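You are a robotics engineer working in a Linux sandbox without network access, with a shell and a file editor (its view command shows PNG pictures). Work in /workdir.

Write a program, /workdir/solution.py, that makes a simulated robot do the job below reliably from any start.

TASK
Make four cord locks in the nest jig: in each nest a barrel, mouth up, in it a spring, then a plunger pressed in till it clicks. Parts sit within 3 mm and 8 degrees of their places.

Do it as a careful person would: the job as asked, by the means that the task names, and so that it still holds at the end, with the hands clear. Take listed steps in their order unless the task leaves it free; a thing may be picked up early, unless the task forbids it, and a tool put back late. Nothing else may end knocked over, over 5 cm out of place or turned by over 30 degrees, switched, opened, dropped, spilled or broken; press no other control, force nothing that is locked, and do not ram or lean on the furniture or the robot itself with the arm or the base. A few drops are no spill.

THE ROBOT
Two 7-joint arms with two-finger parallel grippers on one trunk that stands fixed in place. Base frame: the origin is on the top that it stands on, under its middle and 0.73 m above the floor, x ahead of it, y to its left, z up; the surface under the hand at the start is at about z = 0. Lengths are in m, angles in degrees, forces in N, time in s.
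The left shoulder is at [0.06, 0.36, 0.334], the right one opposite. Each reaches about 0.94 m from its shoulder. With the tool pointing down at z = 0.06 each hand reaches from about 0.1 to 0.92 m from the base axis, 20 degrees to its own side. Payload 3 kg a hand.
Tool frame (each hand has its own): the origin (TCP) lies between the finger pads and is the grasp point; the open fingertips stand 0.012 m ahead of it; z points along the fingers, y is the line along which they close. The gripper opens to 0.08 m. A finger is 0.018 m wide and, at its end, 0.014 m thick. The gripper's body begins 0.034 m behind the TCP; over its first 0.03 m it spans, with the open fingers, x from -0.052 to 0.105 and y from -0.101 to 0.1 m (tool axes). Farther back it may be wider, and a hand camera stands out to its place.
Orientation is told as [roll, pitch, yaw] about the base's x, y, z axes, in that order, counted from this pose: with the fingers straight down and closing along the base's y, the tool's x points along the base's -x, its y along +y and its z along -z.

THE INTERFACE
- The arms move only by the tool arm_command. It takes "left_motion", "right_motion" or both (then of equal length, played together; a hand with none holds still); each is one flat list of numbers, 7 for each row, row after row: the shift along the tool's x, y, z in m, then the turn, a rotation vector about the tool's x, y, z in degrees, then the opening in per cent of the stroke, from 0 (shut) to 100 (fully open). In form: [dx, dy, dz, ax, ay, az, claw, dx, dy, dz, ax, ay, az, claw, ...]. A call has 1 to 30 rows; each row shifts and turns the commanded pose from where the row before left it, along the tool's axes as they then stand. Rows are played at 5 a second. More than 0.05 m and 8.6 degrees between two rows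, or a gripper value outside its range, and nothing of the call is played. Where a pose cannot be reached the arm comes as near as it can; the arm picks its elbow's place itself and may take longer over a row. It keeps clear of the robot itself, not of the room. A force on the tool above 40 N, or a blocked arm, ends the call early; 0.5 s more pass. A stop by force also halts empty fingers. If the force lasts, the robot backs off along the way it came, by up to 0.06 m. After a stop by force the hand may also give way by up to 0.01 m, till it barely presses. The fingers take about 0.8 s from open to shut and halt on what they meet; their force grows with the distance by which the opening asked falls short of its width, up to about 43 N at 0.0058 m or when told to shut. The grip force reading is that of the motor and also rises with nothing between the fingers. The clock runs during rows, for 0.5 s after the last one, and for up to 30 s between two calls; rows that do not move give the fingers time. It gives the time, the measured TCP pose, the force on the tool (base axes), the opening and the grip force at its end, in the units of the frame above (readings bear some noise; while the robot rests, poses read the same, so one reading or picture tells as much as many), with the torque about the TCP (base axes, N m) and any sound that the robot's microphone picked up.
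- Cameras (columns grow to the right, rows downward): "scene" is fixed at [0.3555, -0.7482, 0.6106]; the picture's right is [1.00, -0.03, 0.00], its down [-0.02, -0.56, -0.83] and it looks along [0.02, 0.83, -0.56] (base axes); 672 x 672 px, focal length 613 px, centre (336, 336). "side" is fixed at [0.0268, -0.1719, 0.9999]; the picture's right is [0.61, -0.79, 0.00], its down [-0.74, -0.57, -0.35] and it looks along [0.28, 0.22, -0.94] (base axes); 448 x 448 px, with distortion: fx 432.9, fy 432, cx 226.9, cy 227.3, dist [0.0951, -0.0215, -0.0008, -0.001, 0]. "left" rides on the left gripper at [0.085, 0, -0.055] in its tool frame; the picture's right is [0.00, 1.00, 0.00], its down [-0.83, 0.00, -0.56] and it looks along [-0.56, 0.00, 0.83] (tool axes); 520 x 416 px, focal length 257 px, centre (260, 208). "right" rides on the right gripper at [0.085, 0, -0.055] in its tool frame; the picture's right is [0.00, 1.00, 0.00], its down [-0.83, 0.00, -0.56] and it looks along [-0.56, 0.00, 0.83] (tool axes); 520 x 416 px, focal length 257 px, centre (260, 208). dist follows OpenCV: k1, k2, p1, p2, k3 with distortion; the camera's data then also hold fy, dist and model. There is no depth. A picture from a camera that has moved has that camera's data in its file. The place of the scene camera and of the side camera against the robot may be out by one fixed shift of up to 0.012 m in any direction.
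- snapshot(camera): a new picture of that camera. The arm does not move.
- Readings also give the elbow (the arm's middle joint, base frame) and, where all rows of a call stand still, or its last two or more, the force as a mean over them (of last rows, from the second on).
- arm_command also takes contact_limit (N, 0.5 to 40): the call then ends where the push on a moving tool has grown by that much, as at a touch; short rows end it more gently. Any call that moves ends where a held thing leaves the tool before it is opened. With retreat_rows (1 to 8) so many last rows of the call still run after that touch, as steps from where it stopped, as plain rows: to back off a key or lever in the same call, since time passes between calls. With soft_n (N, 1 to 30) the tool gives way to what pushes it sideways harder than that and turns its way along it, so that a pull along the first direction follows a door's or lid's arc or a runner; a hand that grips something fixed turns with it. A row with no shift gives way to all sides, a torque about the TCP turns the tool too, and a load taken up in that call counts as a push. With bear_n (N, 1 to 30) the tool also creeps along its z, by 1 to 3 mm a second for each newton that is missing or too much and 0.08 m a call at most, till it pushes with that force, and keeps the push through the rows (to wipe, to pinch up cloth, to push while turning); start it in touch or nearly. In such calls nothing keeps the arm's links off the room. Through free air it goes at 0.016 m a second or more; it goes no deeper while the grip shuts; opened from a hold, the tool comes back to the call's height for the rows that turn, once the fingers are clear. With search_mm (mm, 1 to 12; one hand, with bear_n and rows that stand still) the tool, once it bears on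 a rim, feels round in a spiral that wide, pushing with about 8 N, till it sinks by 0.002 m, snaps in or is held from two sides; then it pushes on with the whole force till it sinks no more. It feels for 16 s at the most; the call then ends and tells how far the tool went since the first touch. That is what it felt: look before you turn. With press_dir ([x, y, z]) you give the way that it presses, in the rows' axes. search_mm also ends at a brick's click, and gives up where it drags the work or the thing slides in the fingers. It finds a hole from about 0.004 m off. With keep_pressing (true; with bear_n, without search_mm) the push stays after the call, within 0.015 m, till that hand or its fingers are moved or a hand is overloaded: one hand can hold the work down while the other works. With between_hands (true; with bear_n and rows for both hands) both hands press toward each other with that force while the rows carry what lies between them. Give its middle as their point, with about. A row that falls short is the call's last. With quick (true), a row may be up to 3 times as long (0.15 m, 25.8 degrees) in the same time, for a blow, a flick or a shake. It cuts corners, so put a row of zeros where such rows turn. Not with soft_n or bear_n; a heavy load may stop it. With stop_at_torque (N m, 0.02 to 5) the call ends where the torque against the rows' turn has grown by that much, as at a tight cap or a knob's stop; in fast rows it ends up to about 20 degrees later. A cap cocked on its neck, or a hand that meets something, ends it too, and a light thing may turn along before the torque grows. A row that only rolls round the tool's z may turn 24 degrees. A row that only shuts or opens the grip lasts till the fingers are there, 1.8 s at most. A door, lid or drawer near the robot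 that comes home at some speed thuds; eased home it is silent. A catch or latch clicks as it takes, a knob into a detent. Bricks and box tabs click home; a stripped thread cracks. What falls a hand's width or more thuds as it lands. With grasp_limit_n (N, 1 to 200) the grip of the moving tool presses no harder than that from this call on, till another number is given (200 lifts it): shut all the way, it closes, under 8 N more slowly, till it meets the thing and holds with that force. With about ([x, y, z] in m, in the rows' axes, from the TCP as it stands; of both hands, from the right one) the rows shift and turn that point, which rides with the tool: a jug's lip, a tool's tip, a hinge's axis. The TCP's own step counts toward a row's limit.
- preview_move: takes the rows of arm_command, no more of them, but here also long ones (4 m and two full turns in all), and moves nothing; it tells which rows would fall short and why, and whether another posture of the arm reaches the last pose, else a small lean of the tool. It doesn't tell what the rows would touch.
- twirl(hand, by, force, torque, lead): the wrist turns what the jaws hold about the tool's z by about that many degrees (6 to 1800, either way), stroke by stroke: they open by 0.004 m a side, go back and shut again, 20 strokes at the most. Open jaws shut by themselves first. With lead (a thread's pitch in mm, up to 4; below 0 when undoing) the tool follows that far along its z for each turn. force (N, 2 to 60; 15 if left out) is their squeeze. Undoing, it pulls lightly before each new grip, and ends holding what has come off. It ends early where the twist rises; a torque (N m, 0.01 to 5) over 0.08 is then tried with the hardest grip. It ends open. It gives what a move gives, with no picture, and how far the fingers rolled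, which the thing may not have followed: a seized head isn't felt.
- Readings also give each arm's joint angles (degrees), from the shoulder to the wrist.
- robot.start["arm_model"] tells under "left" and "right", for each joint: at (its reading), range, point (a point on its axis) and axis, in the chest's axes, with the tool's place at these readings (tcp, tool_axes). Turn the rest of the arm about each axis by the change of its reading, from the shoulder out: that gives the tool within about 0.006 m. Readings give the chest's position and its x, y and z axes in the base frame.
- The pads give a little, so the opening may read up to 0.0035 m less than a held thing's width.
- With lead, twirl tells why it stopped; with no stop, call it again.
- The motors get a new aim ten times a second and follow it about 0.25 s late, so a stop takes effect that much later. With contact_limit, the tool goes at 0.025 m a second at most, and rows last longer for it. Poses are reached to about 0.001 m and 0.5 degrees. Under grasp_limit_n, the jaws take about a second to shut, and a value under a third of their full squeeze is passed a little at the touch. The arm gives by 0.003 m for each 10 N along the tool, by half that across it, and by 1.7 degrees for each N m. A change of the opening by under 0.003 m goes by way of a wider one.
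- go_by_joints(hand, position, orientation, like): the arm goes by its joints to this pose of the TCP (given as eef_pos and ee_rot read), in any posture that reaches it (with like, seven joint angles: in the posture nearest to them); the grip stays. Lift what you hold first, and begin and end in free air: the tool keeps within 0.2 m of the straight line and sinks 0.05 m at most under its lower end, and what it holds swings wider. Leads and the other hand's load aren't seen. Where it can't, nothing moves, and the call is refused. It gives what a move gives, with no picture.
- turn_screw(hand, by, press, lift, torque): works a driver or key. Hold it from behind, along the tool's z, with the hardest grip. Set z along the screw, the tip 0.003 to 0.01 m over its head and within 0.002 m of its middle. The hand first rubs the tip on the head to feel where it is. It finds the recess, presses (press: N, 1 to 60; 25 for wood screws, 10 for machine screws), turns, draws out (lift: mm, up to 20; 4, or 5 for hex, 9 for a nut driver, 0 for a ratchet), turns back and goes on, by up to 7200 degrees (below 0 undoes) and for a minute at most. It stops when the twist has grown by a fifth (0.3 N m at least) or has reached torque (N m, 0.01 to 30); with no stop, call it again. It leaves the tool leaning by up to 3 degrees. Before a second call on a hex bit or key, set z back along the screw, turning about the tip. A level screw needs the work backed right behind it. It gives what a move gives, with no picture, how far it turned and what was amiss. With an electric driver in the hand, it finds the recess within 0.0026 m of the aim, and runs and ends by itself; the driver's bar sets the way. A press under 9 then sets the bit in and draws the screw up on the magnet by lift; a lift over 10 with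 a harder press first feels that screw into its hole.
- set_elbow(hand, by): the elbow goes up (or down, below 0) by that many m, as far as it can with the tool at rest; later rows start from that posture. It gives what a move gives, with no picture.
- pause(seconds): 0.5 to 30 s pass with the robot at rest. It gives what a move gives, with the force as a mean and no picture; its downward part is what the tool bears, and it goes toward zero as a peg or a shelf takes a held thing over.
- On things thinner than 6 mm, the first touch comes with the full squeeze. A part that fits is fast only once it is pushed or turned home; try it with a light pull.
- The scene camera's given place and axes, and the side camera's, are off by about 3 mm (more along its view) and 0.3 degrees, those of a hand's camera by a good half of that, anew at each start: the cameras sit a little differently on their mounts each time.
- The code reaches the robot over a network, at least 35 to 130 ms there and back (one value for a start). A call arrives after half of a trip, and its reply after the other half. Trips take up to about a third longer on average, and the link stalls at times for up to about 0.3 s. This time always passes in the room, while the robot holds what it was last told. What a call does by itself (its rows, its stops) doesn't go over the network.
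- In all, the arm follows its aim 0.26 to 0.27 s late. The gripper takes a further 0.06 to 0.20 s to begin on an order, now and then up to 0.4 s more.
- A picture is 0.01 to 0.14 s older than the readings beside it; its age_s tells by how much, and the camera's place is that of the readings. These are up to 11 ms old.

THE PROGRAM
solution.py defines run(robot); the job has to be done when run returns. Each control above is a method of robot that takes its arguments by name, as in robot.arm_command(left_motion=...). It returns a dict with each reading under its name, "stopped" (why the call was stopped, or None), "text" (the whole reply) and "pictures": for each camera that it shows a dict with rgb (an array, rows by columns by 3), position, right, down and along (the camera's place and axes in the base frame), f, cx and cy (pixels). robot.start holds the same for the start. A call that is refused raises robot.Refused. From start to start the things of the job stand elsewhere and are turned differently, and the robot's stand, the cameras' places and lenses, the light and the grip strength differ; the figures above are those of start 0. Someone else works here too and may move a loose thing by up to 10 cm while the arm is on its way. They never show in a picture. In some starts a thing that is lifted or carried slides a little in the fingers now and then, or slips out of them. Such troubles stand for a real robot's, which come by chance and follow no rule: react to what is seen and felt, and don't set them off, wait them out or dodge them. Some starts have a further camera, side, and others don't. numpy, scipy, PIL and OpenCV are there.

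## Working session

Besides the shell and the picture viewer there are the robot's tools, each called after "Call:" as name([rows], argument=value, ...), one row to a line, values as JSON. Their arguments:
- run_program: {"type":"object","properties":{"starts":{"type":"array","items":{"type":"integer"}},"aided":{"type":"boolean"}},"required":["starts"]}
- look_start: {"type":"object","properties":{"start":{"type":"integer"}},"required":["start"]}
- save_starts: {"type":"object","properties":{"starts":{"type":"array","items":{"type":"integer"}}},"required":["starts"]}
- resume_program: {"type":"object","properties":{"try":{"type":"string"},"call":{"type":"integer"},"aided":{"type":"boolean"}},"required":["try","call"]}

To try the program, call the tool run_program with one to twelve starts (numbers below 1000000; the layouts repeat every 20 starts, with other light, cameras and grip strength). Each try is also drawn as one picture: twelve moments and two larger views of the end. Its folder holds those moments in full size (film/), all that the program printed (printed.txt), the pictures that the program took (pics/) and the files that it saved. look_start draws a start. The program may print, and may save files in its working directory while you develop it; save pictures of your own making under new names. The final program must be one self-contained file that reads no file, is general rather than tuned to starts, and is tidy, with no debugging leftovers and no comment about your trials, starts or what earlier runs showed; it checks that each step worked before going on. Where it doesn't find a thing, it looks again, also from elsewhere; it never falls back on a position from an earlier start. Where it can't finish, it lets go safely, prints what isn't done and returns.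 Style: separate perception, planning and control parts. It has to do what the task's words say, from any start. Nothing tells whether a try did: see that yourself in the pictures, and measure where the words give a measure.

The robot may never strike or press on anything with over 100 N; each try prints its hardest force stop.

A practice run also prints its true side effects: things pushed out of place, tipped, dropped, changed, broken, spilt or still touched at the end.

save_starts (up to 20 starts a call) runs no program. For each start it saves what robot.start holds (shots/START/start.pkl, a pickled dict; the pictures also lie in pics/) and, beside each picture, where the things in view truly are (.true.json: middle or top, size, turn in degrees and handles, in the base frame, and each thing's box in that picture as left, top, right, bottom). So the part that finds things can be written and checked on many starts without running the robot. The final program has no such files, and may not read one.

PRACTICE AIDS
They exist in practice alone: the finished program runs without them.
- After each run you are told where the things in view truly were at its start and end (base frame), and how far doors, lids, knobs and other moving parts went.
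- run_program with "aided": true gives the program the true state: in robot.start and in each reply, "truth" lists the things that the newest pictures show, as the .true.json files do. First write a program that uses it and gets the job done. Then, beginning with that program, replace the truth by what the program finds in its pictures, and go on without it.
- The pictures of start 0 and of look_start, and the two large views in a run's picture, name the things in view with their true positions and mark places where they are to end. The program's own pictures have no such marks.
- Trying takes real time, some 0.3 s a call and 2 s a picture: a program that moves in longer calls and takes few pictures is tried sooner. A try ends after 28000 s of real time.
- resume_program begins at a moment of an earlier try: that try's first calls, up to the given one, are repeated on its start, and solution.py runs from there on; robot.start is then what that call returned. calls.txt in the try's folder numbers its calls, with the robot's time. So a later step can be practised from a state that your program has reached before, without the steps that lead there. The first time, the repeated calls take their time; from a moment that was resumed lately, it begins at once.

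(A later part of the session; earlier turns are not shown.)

```bash
cd /workdir && ls -la . src dev runs | head -100 && cat src/00_head.py src/10_view.py
```

```text
.:
total 84
drwxr-xr-x  9 agent agent  4096 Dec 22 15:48 .
drwxr-xr-x 22 root  root   4096 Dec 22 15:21 ..
-rw-r--r--  1 agent agent 24606 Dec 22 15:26 all.txt
drwxr-xr-x  2 agent agent  4096 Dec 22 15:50 dev
drwxr-xr-x  2 agent agent  4096 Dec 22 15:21 pics
drwxr-xr-x 14 agent agent  4096 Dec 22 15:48 runs
drwxr-xr-x 22 agent agent  4096 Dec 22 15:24 shots
-rw-r--r--  1 agent agent 15817 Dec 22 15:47 solution.py
drwxr-xr-x  2 agent agent  4096 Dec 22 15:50 src
drwxr-xr-x  3 agent agent  4096 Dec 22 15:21 start0
drwxr-xr-x  2 agent agent  4096 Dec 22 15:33 v

dev:
total 48
drwxr-xr-x 2 agent agent 4096 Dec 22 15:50 .
drwxr-xr-x 9 agent agent 4096 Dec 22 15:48 ..
-rw-r--r-- 1 agent agent 3000 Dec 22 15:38 base.py
-rw-r--r-- 1 agent agent 1042 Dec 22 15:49 data.py
-rw-r--r-- 1 agent agent 1306 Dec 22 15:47 exp.py
-rw-r--r-- 1 agent agent  711 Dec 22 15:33 mont.py
-rw-r--r-- 1 agent agent 2510 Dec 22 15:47 spy.py
-rw-r--r-- 1 agent agent 1242 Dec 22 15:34 t1.py
-rw-r--r-- 1 agent agent 1919 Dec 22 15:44 t2.py
-rw-r--r-- 1 agent agent 1635 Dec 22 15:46 t3.py
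-rw-r--r-- 1 agent agent  527 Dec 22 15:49 t4.py
-rw-r--r-- 1 agent agent 1904 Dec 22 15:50 t5.py

runs:
total 56
drwxr-xr-x 14 agent agent 4096 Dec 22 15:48 .
drwxr-xr-x  9 agent agent 4096 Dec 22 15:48 ..
drwxr-xr-x  4 agent agent 4096 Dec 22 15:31 002_start0
drwxr-xr-x  4 agent agent 4096 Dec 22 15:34 003_start0
drwxr-xr-x  4 agent agent 4096 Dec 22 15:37 004_start0
drwxr-xr-x  4 agent agent 4096 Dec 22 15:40 005_start0
drwxr-xr-x  4 agent agent 4096 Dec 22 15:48 006_start2
drwxr-xr-x  4 agent agent 4096 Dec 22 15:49 007_start12
drwxr-xr-x  4 agent agent 4096 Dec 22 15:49 007_start13
drwxr-xr-x  4 agent agent 4096 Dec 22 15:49 007_start14
drwxr-xr-x  4 agent agent 4096 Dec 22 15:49 007_start17
drwxr-xr-x  4 agent agent 4096 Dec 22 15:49 007_start18
drwxr-xr-x  4 agent agent 4096 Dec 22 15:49 007_start19
drwxr-xr-x  4 agent agent 4096 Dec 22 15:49 007_start5

src:
total 32
drwxr-xr-x 2 agent agent 4096 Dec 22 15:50 .
drwxr-xr-x 9 agent agent 4096 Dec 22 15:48 ..
-rw-r--r-- 1 agent agent 2671 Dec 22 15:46 00_head.py
-rw-r--r-- 1 agent agent 5314 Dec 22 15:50 10_view.py
-rw-r--r-- 1 agent agent 5613 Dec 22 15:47 20_kin.py
-rw-r--r-- 1 agent agent 3717 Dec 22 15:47 30_arm.py
"""Assembles four cord locks (barrel, spring, plunger) in the nest jig.

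The file has four parts: geometry, perception, planning and control.
Lengths are in m and forces in N. Angles are in degrees, except for joint angles (radians).
"""
import itertools
from dataclasses import dataclass, field, replace
from functools import cached_property

import cv2
import numpy as np
from scipy import ndimage
from scipy.optimize import least_squares
from scipy.spatial.transform import Rotation

# ======================================================================================
# Geometry
# ======================================================================================

UP = np.array([0.0, 0.0, 1.0])
TOOL_DOWN = np.diag([-1.0, 1.0, -1.0])
STROKE = 0.08
FINGER_TIP = 0.012
FINGER_HALF_WIDTH = 0.009


def unit(v):
    return v / np.linalg.norm(v, axis=-1, keepdims=True)


def angle_between(a, b):
    return np.degrees(np.arccos(np.clip(np.dot(a, b), -1.0, 1.0)))


def apart(a, b):
    """Horizontal distance between two points."""
    return np.hypot(a[0] - b[0], a[1] - b[1])


@dataclass(frozen=True, eq=False)
class Pose:
    """A frame: its origin p, and its axes as the columns of R."""
    p: np.ndarray
    R: np.ndarray

    @staticmethod
    def from_reading(position, roll_pitch_yaw):
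        turn = Rotation.from_euler("xyz", roll_pitch_yaw, degrees=True).as_matrix()
        return Pose(np.array(position, float), turn @ TOOL_DOWN)

    @staticmethod
    def leaning(position, yaw, lean):
        """A tool pose with level jaws; a positive lean raises the camera's side."""
        return Pose.from_reading(position, [0.0, lean, yaw])

    def roll_pitch_yaw(self):
        return Rotation.from_matrix(self.R @ TOOL_DOWN).as_euler("xyz", degrees=True)

    def outward(self, points):
        return np.asarray(points) @ self.R.T + self.p

    def inward(self, points):
        return (np.asarray(points) - self.p) @ self.R

    def shifted(self, by):
        return Pose(self.p + by, self.R)


def box_corners(xs, ys, zs):
    return np.array(list(itertools.product(xs, ys, zs)))


def finger_hulls(opening):
    """Corners of the convex pieces of both fingers, in the tool frame."""
    # Cross sections from the tip back: z, half width, inner face and outer face.
    sections = [(FINGER_TIP, 0.009, 0.0, 0.0142), (-0.007, 0.009, 0.0, 0.0155),
                (-0.024, 0.0105, 0.004, 0.0265), (-0.036, 0.0105, 0.004, 0.0265)]
    cuts = [box_corners((-w, w), (inner, outer), (z,)) + [0, opening / 2, 0]
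            for z, w, inner, outer in sections]
    return [np.vstack(pair) * [1, side, 1] for pair in zip(cuts, cuts[1:]) for side in (1, -1)]


# ======================================================================================
# Perception
# ======================================================================================

BENCH_X, BENCH_Y = (-0.05, 0.75), (-0.62, 0.58)
CELL = 0.002


def bench_grid(z, cell=CELL):
    """Points of a level grid over the bench: rows run along x, columns along y."""
    xs, ys = (np.arange(round((b - a) / cell)) * cell + a for a, b in (BENCH_X, BENCH_Y))
    return np.stack(np.broadcast_arrays(xs[:, None], ys, z), -1).astype(np.float32)


def disc(radius):
    size = 2 * int(round(radius)) + 1
    return cv2.getStructuringElement(cv2.MORPH_ELLIPSE, (size, size))


def blur(image, sigma):
    return cv2.GaussianBlur(image.astype(np.float32), (0, 0), sigma)


def sample(image, pixels, outside=0.0):
    """Values of an image at a two-dimensional array of (column, row) pairs."""
    return cv2.remap(image, pixels.astype(np.float32), None, cv2.INTER_LINEAR,
                     borderMode=cv2.BORDER_CONSTANT, borderValue=outside)


def peak_places(profiles, picks):
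    """Refines one index for each profile to the place of the maximum beside it."""
    picks = np.clip(picks, 1, profiles.shape[1] - 2)
    before, at, after = (profiles[np.arange(len(picks)), picks + d] for d in (-1, 0, 1))
    bend = np.minimum(before - 2 * at + after, -1e-9)
    return picks + np.clip(0.5 * (before - after) / bend, -1, 1)


@dataclass
class Camera:
    """What is learnt about a hand's camera: its mounting error and the bench's hue in it."""
    error: np.ndarray = field(default_factory=lambda: np.zeros(6))
    bench_hue: np.ndarray = field(default_factory=lambda: np.zeros(2))


class View:
    """A picture of a hand's camera, and where it was taken."""

    def __init__(self, picture, camera, tool, opening):
        self.rgb = picture["rgb"]
        self.camera, self.tool, self.opening = camera, tool, opening
        axes = np.column_stack([picture[name] for name in ("right", "down", "along")])
        self.stated = Pose(np.array(picture["position"]), axes)
        self.focal = picture["f"]
        self.middle = np.array([picture["cx"], picture["cy"]]) - 0.5

    @property
    def eye(self):
        shift, turn = self.camera.error.reshape(2, 3)
        turn = Rotation.from_rotvec(turn).as_matrix()
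        return Pose(self.stated.outward(shift), self.stated.R @ turn)

    def project(self, points):
        local = self.eye.inward(points)
        pixels = local[..., :2] / np.maximum(local[..., 2:], 1e-3) * self.focal + self.middle
        return np.clip(pixels, -5000, 5000)

    def rays(self, pixels):
        flat = (pixels - self.middle) / self.focal
        return unit(np.concatenate([flat, np.ones_like(flat[..., :1])], -1)) @ self.eye.R.T

    def on_level(self, pixels, z):
        rays, origin = self.rays(pixels), self.eye.p
        return origin + rays * (z - origin[2]) / np.minimum(rays[..., 2:], -1e-3)

    def pixel_size(self, point):
        return np.linalg.norm(point - self.eye.p) / self.focal

    def stencil(self, hulls, grow=0):
        """The pixels covered by convex things, each given by its corners."""
        mask = np.zeros(self.rgb.shape[:2], np.uint8)
        for corners in hulls:
            outline = cv2.convexHull(self.project(corners).round().astype(np.int32))
            cv2.fillConvexPoly(mask, outline, 1)
        return cv2.dilate(mask, disc(grow)) > 0

    @cached_property
    def clear(self):
        """1 where the own fingers do not block the picture."""
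        fingers = [self.tool.outward(hull) for hull in finger_hulls(self.opening)]
        return np.float32(~self.stencil(fingers, grow=3 if self.camera.error.any() else 9))

    @cached_property
    def grey(self):
        return blur(self.rgb.mean(2), 0.5)

    @cached_property
    def raw_hue(self):
        """Log ratios of blue to green and of red to green, which shade hardly changes."""
        red, green, blue = np.log(blur(self.rgb, 0.8) + 4).transpose(2, 0, 1)
        return np.dstack([blue - green, red - green])

    @property
    def hue(self):
        return self.raw_hue - np.float32(self.camera.bench_hue)

    def look_up(self, image, points):
        """Values of an image at a two-dimensional array of points; NaN where they are not seen."""
        pixels = self.project(points)
        values = sample(image, pixels)
        values[sample(self.clear, pixels) < 0.99] = np.nan
        return values


def median_of_views(layers, least=1):
    """The median over views, leaving out NaN; 0 where fewer than least views see a point."""
    layers = np.sort(layers, axis=0)
    count = np.isfinite(layers).sum(0)
    lower, upper = (np.take_along_axis(layers, index[None], 0)[0]
                    for index in (np.maximum(count - 1, 0) // 2, count // 2))
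    return np.where(count >= least, (lower + upper) / 2, 0).astype(np.float32)


def learn_bench_hue(views):
    """Takes the prevailing hue of the ground in front of the robot for the bench's."""
    ground = bench_grid(0.0, 0.01)
    ground = ground[None, (np.abs(ground[..., 0] - 0.24) < 0.16) & (np.abs(ground[..., 1]) < 0.3)]
    for view in views:
        hues = [v.look_up(v.raw_hue, ground)[0] for v in views if v.camera is view.camera]
        view.camera.bench_hue = np.nanmedian(np.vstack(hues), 0)
```

```bash
cd /workdir && cat src/20_kin.py src/30_arm.py dev/spy.py dev/data.py dev/exp.py
```

```text
# ======================================================================================
# Planning
# ======================================================================================

# Balls that cover an arm when all its joints read zero: the joint that carries the ball,
# the joint from whose point it is measured, its offset and its radius.
LINK_BALLS = [
    (0, 0, (0, 0, -0.17), 0.06), (0, 0, (0, -0.01, -0.11), 0.06), (0, 0, (0, -0.045, -0.05), 0.06),
    (0, 0, (0, -0.075, 0), 0.06), (1, 1, (0, 0, 0), 0.06), (1, 1, (0, 0.075, 0), 0.06),
    (1, 1, (0, 0.045, 0.055), 0.06), (1, 1, (0, 0.01, 0.115), 0.06), (1, 1, (0, 0, 0.17), 0.06),
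    (2, 2, (0, 0, -0.09), 0.06), (2, 2, (0.035, 0.03, -0.045), 0.06), (2, 3, (0, 0.058, 0), 0.058),
    (3, 3, (0, 0, 0), 0.055), (3, 3, (0, -0.058, 0), 0.058), (3, 3, (-0.045, -0.03, 0.04), 0.06),
    (3, 4, (0, 0, -0.29), 0.06), (4, 4, (0, 0, -0.225), 0.06), (4, 4, (0, 0.035, -0.18), 0.055),
    (4, 4, (0, 0.072, -0.13), 0.042), (4, 4, (0, 0.085, -0.085), 0.04),
    (4, 4, (0, 0.085, -0.04), 0.043), (4, 4, (0, 0.078, 0), 0.055), (4, 4, (0, 0.035, 0), 0.055),
    (5, 5, (0, 0, 0), 0.052), (5, 5, (-0.045, 0, 0), 0.052), (5, 6, (0, 0, -0.145), 0.055),
    (5, 6, (0, 0, -0.107), 0.048), (5, 6, (0, 0, -0.075), 0.047), (6, 6, (0, 0, -0.045), 0.047)]
BALL_RADII = np.array([ball[3] for ball in LINK_BALLS])
FIRST_UPPER_ARM_BALL = 7
FIRST_WRIST_BALL = 20


def cross_matrix(v):
    return np.array([[0, -v[2], v[1]], [v[2], 0, -v[0]], [-v[1], v[0], 0]])


class Kinematics:
    """Forward and inverse kinematics of one arm, for many postures at once."""

    def __init__(self, model, chest):
        self.low, self.high = np.radians(model["range"]).T
        self.points = chest.outward(model["point"])
        self.axes = unit(np.array(model["axis"])) @ chest.R.T
        self.tool = Pose(chest.outward(model["tcp"]), chest.R @ np.array(model["tool_axes"]).T)
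        points, axes, p, R = self.chain(-np.radians([model["at"]]))
        self.points, self.axes, self.tool = points[0], axes[0], Pose(p[0], R[0])

    def link_frames(self, q):
        R, t = np.tile(np.eye(3), (len(q), 1, 1)), np.zeros((len(q), 3))
        turns, shifts = [], []
        for point, axis, angle in zip(self.points, self.axes, q.T[:, :, None, None]):
            K = cross_matrix(axis)
            turn = np.eye(3) + np.sin(angle) * K + (1 - np.cos(angle)) * (K @ K)
            t = t + np.einsum("nij,nj->ni", R, point - turn @ point)
            R = R @ turn
            turns.append(R)
            shifts.append(t)
        return np.stack(turns, 1), np.stack(shifts, 1)

    def chain(self, q):
        """The joints' points and axes, and the tool's position and axes."""
        R, t = self.link_frames(q)
        points = np.einsum("nkij,kj->nki", R, self.points) + t
        axes = np.einsum("nkij,kj->nki", R, self.axes)
        return points, axes, R[:, -1] @ self.tool.p + t[:, -1], R[:, -1] @ self.tool.R

    def balls(self, q):
        R, t = self.link_frames(q)
        links = [ball[0] for ball in LINK_BALLS]
        centres = np.array([self.points[joint] + offset for _, joint, offset, _ in LINK_BALLS])
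        return np.einsum("nkij,kj->nki", R[:, links], centres) + t[:, links]

    def strain(self, q):
        """Cost of a posture, and its gradient: low with the elbow up and no joint near its end."""
        zone = np.radians(25)
        near_end = (np.maximum(q - self.high + zone, 0) - np.maximum(self.low + zone - q, 0)) / zone
        weights = np.array([0.0, 0.0, 0.5, 0.0, 0.05, 0.0, 0.0])
        cost = (2 * near_end ** 2 + weights * q ** 2).sum(-1)
        return cost, 4 * near_end / zone + 2 * weights * q

    def solve(self, poses, seeds, relax=True):
        """Postures that reach the poses, and whether each does.

        With relax, the spare joint is used to ease the posture; without, it stays near its seed.
        """
        aim_p, aim_R = np.array([a.p for a in poses]), np.array([a.R for a in poses])
        q = np.array(np.broadcast_to(seeds, (len(poses), 7)))
        spare = np.radians(4)
        rounds = 50 if relax else 10
        for left in range(rounds, -1, -1):
            points, axes, p, R = self.chain(q)
            twist = Rotation.from_matrix(aim_R @ R.transpose(0, 2, 1)).as_rotvec()
            error = np.hstack([aim_p - p, 0.25 * twist])
            if not left:
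                return q, np.linalg.norm(error, axis=1) < 0.001
            Jt = np.concatenate([np.cross(axes, p[:, None] - points), 0.25 * axes], 2)
            J = Jt.transpose(0, 2, 1)
            ease = np.clip(-0.1 * self.strain(q)[1], -0.1, 0.1) * (relax and left > 6)
            rest = error[..., None] - J @ ease[..., None]
            step = ease + (Jt @ np.linalg.solve(J @ Jt + 1e-4 * np.eye(6), rest))[..., 0]
            step /= np.maximum(1, np.abs(step).max(1, keepdims=True) / 0.35)
            q = np.clip(q + step, self.low + spare, self.high - spare)

    def natural(self, poses):
        """Elbow-up postures that reach the poses, and whether each does."""
        seeds = np.tile(np.radians([0.0, 10, 0, 120, 0, 50, 0]), (len(poses), 1))
        sense = self.axes[0, 2]
        for seed, pose in zip(seeds, poses):
            wrist = pose.outward([0, 0, -0.2]) - self.points[0]
            bearing = np.arctan2(wrist[1], wrist[0])
            yaw = np.arctan2(-pose.R[0, 1], pose.R[1, 1])
            middle = (self.low[6] + self.high[6]) / 2
            seed[0] = sense * bearing
            seed[6] = (sense * (bearing - yaw) - middle + np.pi) % (2 * np.pi) - np.pi + middle
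        return self.solve(poses, seeds)


# ======================================================================================
# Control
# ======================================================================================

class Setback(Exception):
    """A step did not work out; the job goes on from a fresh look."""


class Arm:
    """One arm with its gripper and camera: sends the commands and keeps the readings."""

    def __init__(self, robot, side):
        self.robot, self.side = robot, side
        self.sounds = ""
        self._read(robot.start)
        self.aim = self.pose
        self.opening = min(self.width, STROKE)

    def _read(self, reply):
        side = self.side
        self.pose = Pose.from_reading(reply[f"{side}_eef_pos"], reply[f"{side}_ee_rot"])
        self.posture = np.radians(reply[f"{side}_joint angles"])
        self.width = reply[f"{side}_gripper_width"]
        self.force = np.array(reply[f"{side}_wrist_force"])
        self.sounds += "".join(x for x in reply["text"].splitlines() if x.startswith("heard"))

    def _play(self, rows, **options):
        claw = 100 * self.opening / STROKE
        motion = [float(x) for row in rows for x in (*row, claw)]
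        try:
            reply = self.robot.arm_command(**{f"{self.side}_motion": motion}, **options)
        except self.robot.Refused as refusal:
            raise Setback(f"a move was refused: {refusal}") from None
        self._read(reply)
        return reply

    def swing(self, pose, posture):
        """Goes to a pose by the joints."""
        try:
            reply = self.robot.go_by_joints(
                hand=self.side, position=pose.p.tolist(),
                orientation=pose.roll_pitch_yaw().tolist(), like=np.degrees(posture).tolist())
        except self.robot.Refused as refusal:
            raise Setback(f"a move was refused: {refusal}") from None
        self._read(reply)
        self.aim = self.pose if reply["stopped"] else pose
        if reply["stopped"]:
            raise Setback(reply["stopped"])

    def slide(self, pose, step=0.02, touch=None):
        """Goes to a pose in a straight line; tells whether a touch of that force ended the move."""
        start, shift = self.aim, pose.p - self.aim.p
        turn = Rotation.from_matrix(start.R.T @ pose.R).as_rotvec()
        count = max(np.linalg.norm(shift) / step, np.degrees(np.linalg.norm(turn)) / 8)
        count = int(np.clip(np.ceil(count), 1, 30))
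        axes = [start.R @ Rotation.from_rotvec(turn * i / count).as_matrix() for i in range(count)]
        rows = [[*(shift @ R / count), *np.degrees(turn / count)] for R in axes]
        reply = self._play(rows, **({"contact_limit": touch} if touch else {}))
        if touch and "as much as was asked" in (reply["stopped"] or ""):
            done = (self.pose.p - start.p) @ shift / max(shift @ shift, 1e-12)
            self.aim = Pose(start.p + np.clip(done, 0, 1) * shift, pose.R)
            return True
        if reply["stopped"] or "out of reach" in reply["text"]:
            self.aim = self.pose
            raise Setback(reply["stopped"] or "a pose was out of reach")
        self.aim = pose
        return False

    def settle(self, pose, tolerance=0.0004):
        """Nudges the tool until it reads the given position."""
        for _ in range(5):
            miss = pose.p - self.pose.p
            if np.linalg.norm(miss * [1, 1, 0.6]) < tolerance:
                break
            self.slide(self.aim.shifted(0.85 * miss))

    def grip(self, opening, squeeze=None):
        self.opening = opening
        self._play([np.zeros(6)], **({"grasp_limit_n": squeeze} if squeeze else {}))

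    def picture(self):
        return self.robot.snapshot(camera=self.side)["pictures"][self.side]


# ---- development wrapper ----
import pickle as _pk, time as _tm
_out = open('out.txt', 'w')
def print(*a):
    _out.write(' '.join(map(str, a)) + '\n'); _out.flush()
class _Spy:
    def __init__(s, robot):
        s._r = robot; s.Refused = robot.Refused; s.start = robot.start; s.n = 0; s.last = robot.start
        s.f = open('shots.pkl', 'wb'); s.truth = robot.start.get('truth'); s.k = 0
        _pk.dump({k: v for k, v in robot.start.items() if k != 'pictures'}, open('start.pkl', 'wb'))
    def __getattr__(s, name):
        def call(**k):
            try:
                r = getattr(s._r, name)(**k)
            except s.Refused as e:
                print('   .', name, 'REFUSED', str(e)[:200], {a: np.round(b, 3).tolist() for a, b in k.items() if a in ('position', 'orientation', 'like')}); raise
            s.n += 1
            if name == 'snapshot':
                c = k['camera']; s.truth = r.get('truth')
                p = dict(r['pictures'][c]); p['rgb'] = cv2.imencode('.png', p['rgb'])[1]
                _pk.dump(dict(n=s.n, side=c, pic=p, truth=r.get('truth'), last={a: b for a, b in s.last.items() if a.startswith(('left_', 'right_'))}), s.f); s.f.flush()
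                print('   .', s.n, 'shot', s.k, c); s.k += 1
            elif 'time' in r:
                s.last = r
                h = k.get('hand') or ('left' if 'left_motion' in k else 'right')
                m = np.reshape(k.get(h + '_motion', [0] * 7), (-1, 7))
                extra = [l[:150] for l in r['text'].split('\n') if not l.startswith(('time', 'left_', 'right_', 'chest', 'left joints', 'right joints'))]
                what = 'J %s' % np.round(np.array(r[h + '_joint angles']) - k['like']).astype(int) if name == 'go_by_joints' else '%d x %s' % (len(m), (m[:, :3].sum(0) * 1000).round(1))
                print('   .', s.n, 't%.0f' % r['time'], h[0], what, {a: b for a, b in k.items() if a in ('contact_limit', 'grasp_limit_n', 'bear_n', 'search_mm')} or '', '->', np.round(np.array(r[h + '_eef_pos']) * 1000, 1).tolist(), r[h + '_ee_rot'], 'F', r[h + '_wrist_force'], 'w', round(r[h + '_gripper_width'] * 1000, 1), extra or '')
            return r
        return call
_run = run
def run(robot):
    np.set_printoptions(suppress=True, precision=4, linewidth=200)
    t = _tm.time(); c = _tm.process_time()
    try:
        _run(_Spy(robot))
    except Exception:
        import traceback; print(traceback.format_exc()); raise
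    print('real', round(_tm.time() - t), 'cpu', round(_tm.process_time() - c))
import pickle,glob,sys,time,json
sys.path.insert(0,'/workdir/dev'); from mont import mont
exec(''.join(open(f).read() for f in sorted(glob.glob('/workdir/src/*.py'))))
np.set_printoptions(suppress=True,precision=4,linewidth=200)
def shots(run):
    out=[]
    with open(f'/workdir/runs/{run}/shots.pkl','rb') as f:
        while True:
            try: s=pickle.load(f)
            except EOFError: break
            s['pic']['rgb']=cv2.imdecode(s['pic']['rgb'],1); h=s['side']
            s['tool']=Pose.from_reading(s['last'][h+'_eef_pos'],s['last'][h+'_ee_rot']); s['width']=s['last'][h+'_gripper_width']
            out.append(s)
    return out
SURV=['006_start2']+['007_start%d'%s for s in (5,12,13,14,17,18,19)]
def truthJ(run): return np.array([float(x) for x in [l for l in open(f'/workdir/runs/{run}/out.txt') if l.startswith('J ')][0][3:-2].split()])
def things(S):
    T={}
    for s in S:
        for t in s['truth'] or []:
            n=t['name'].replace(' coils','')
            T.setdefault((n,*t['centre'][:2]),t)
    return T

def run(robot):
    d=robot.start
    chest=Pose(np.array(d['chest position']),np.array(d['chest axes']).T)
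    A={h:Arm(robot,h) for h in ('left','right')}; K={h:Kinematics(d['arm_model'][h],chest) for h in A}
    def to(h,p,y,l):
        P=Pose.leaning(p,y,l); q,ok=K[h].natural([P])
        try:
            A[h].swing(P,q[0]); A[h].picture()
        except Setback as e: print('setback',e)
    for h,s in (('left',1),('right',-1)):
        A[h].picture()
        A[h].slide(A[h].aim.shifted([0,0,max(0,.33-A[h].aim.p[2])]))
        A[h].slide(Pose.leaning([.42,s*.52,.36],0,0),step=.045)
    T={t['name']:t for t in d['truth']}
    for h,s in (('right',-1),('left',1)):
        for x,y,z,yaw,l in ((.52,.34,.32,180,34),(.52,.12,.32,180,34),(.42,.1,.29,0,34),(.42,.33,.29,0,34),(.26,.16,.22,0,34),(.28,.02,.22,0,34)):
            to(h,[x,s*y,z],yaw,l)
            T.update({t['name']:t for t in robot.truth})
        J=np.array(T['spring and plunger holder']['centre'])+[-.025,.195,-.006]
        print('J',J)
        for dx,dy,z,yaw,l in ((0,0,.14,0,20),(0.01,0,.07,0,20),(0,0,.08,60,20),(0,0,.08,-50,20),(0.02,0.045,.06,0,0),(0.02,-0.045,.06,0,0),(0,0,.08,-s*120,10),(0,0,.08,180,34),(0,0,.2,180,34)):
            to(h,J+[dx,dy,z],yaw if abs(yaw)>100 else -s*yaw,l)
        to(h,[.42,s*.52,.36],0,0)
```

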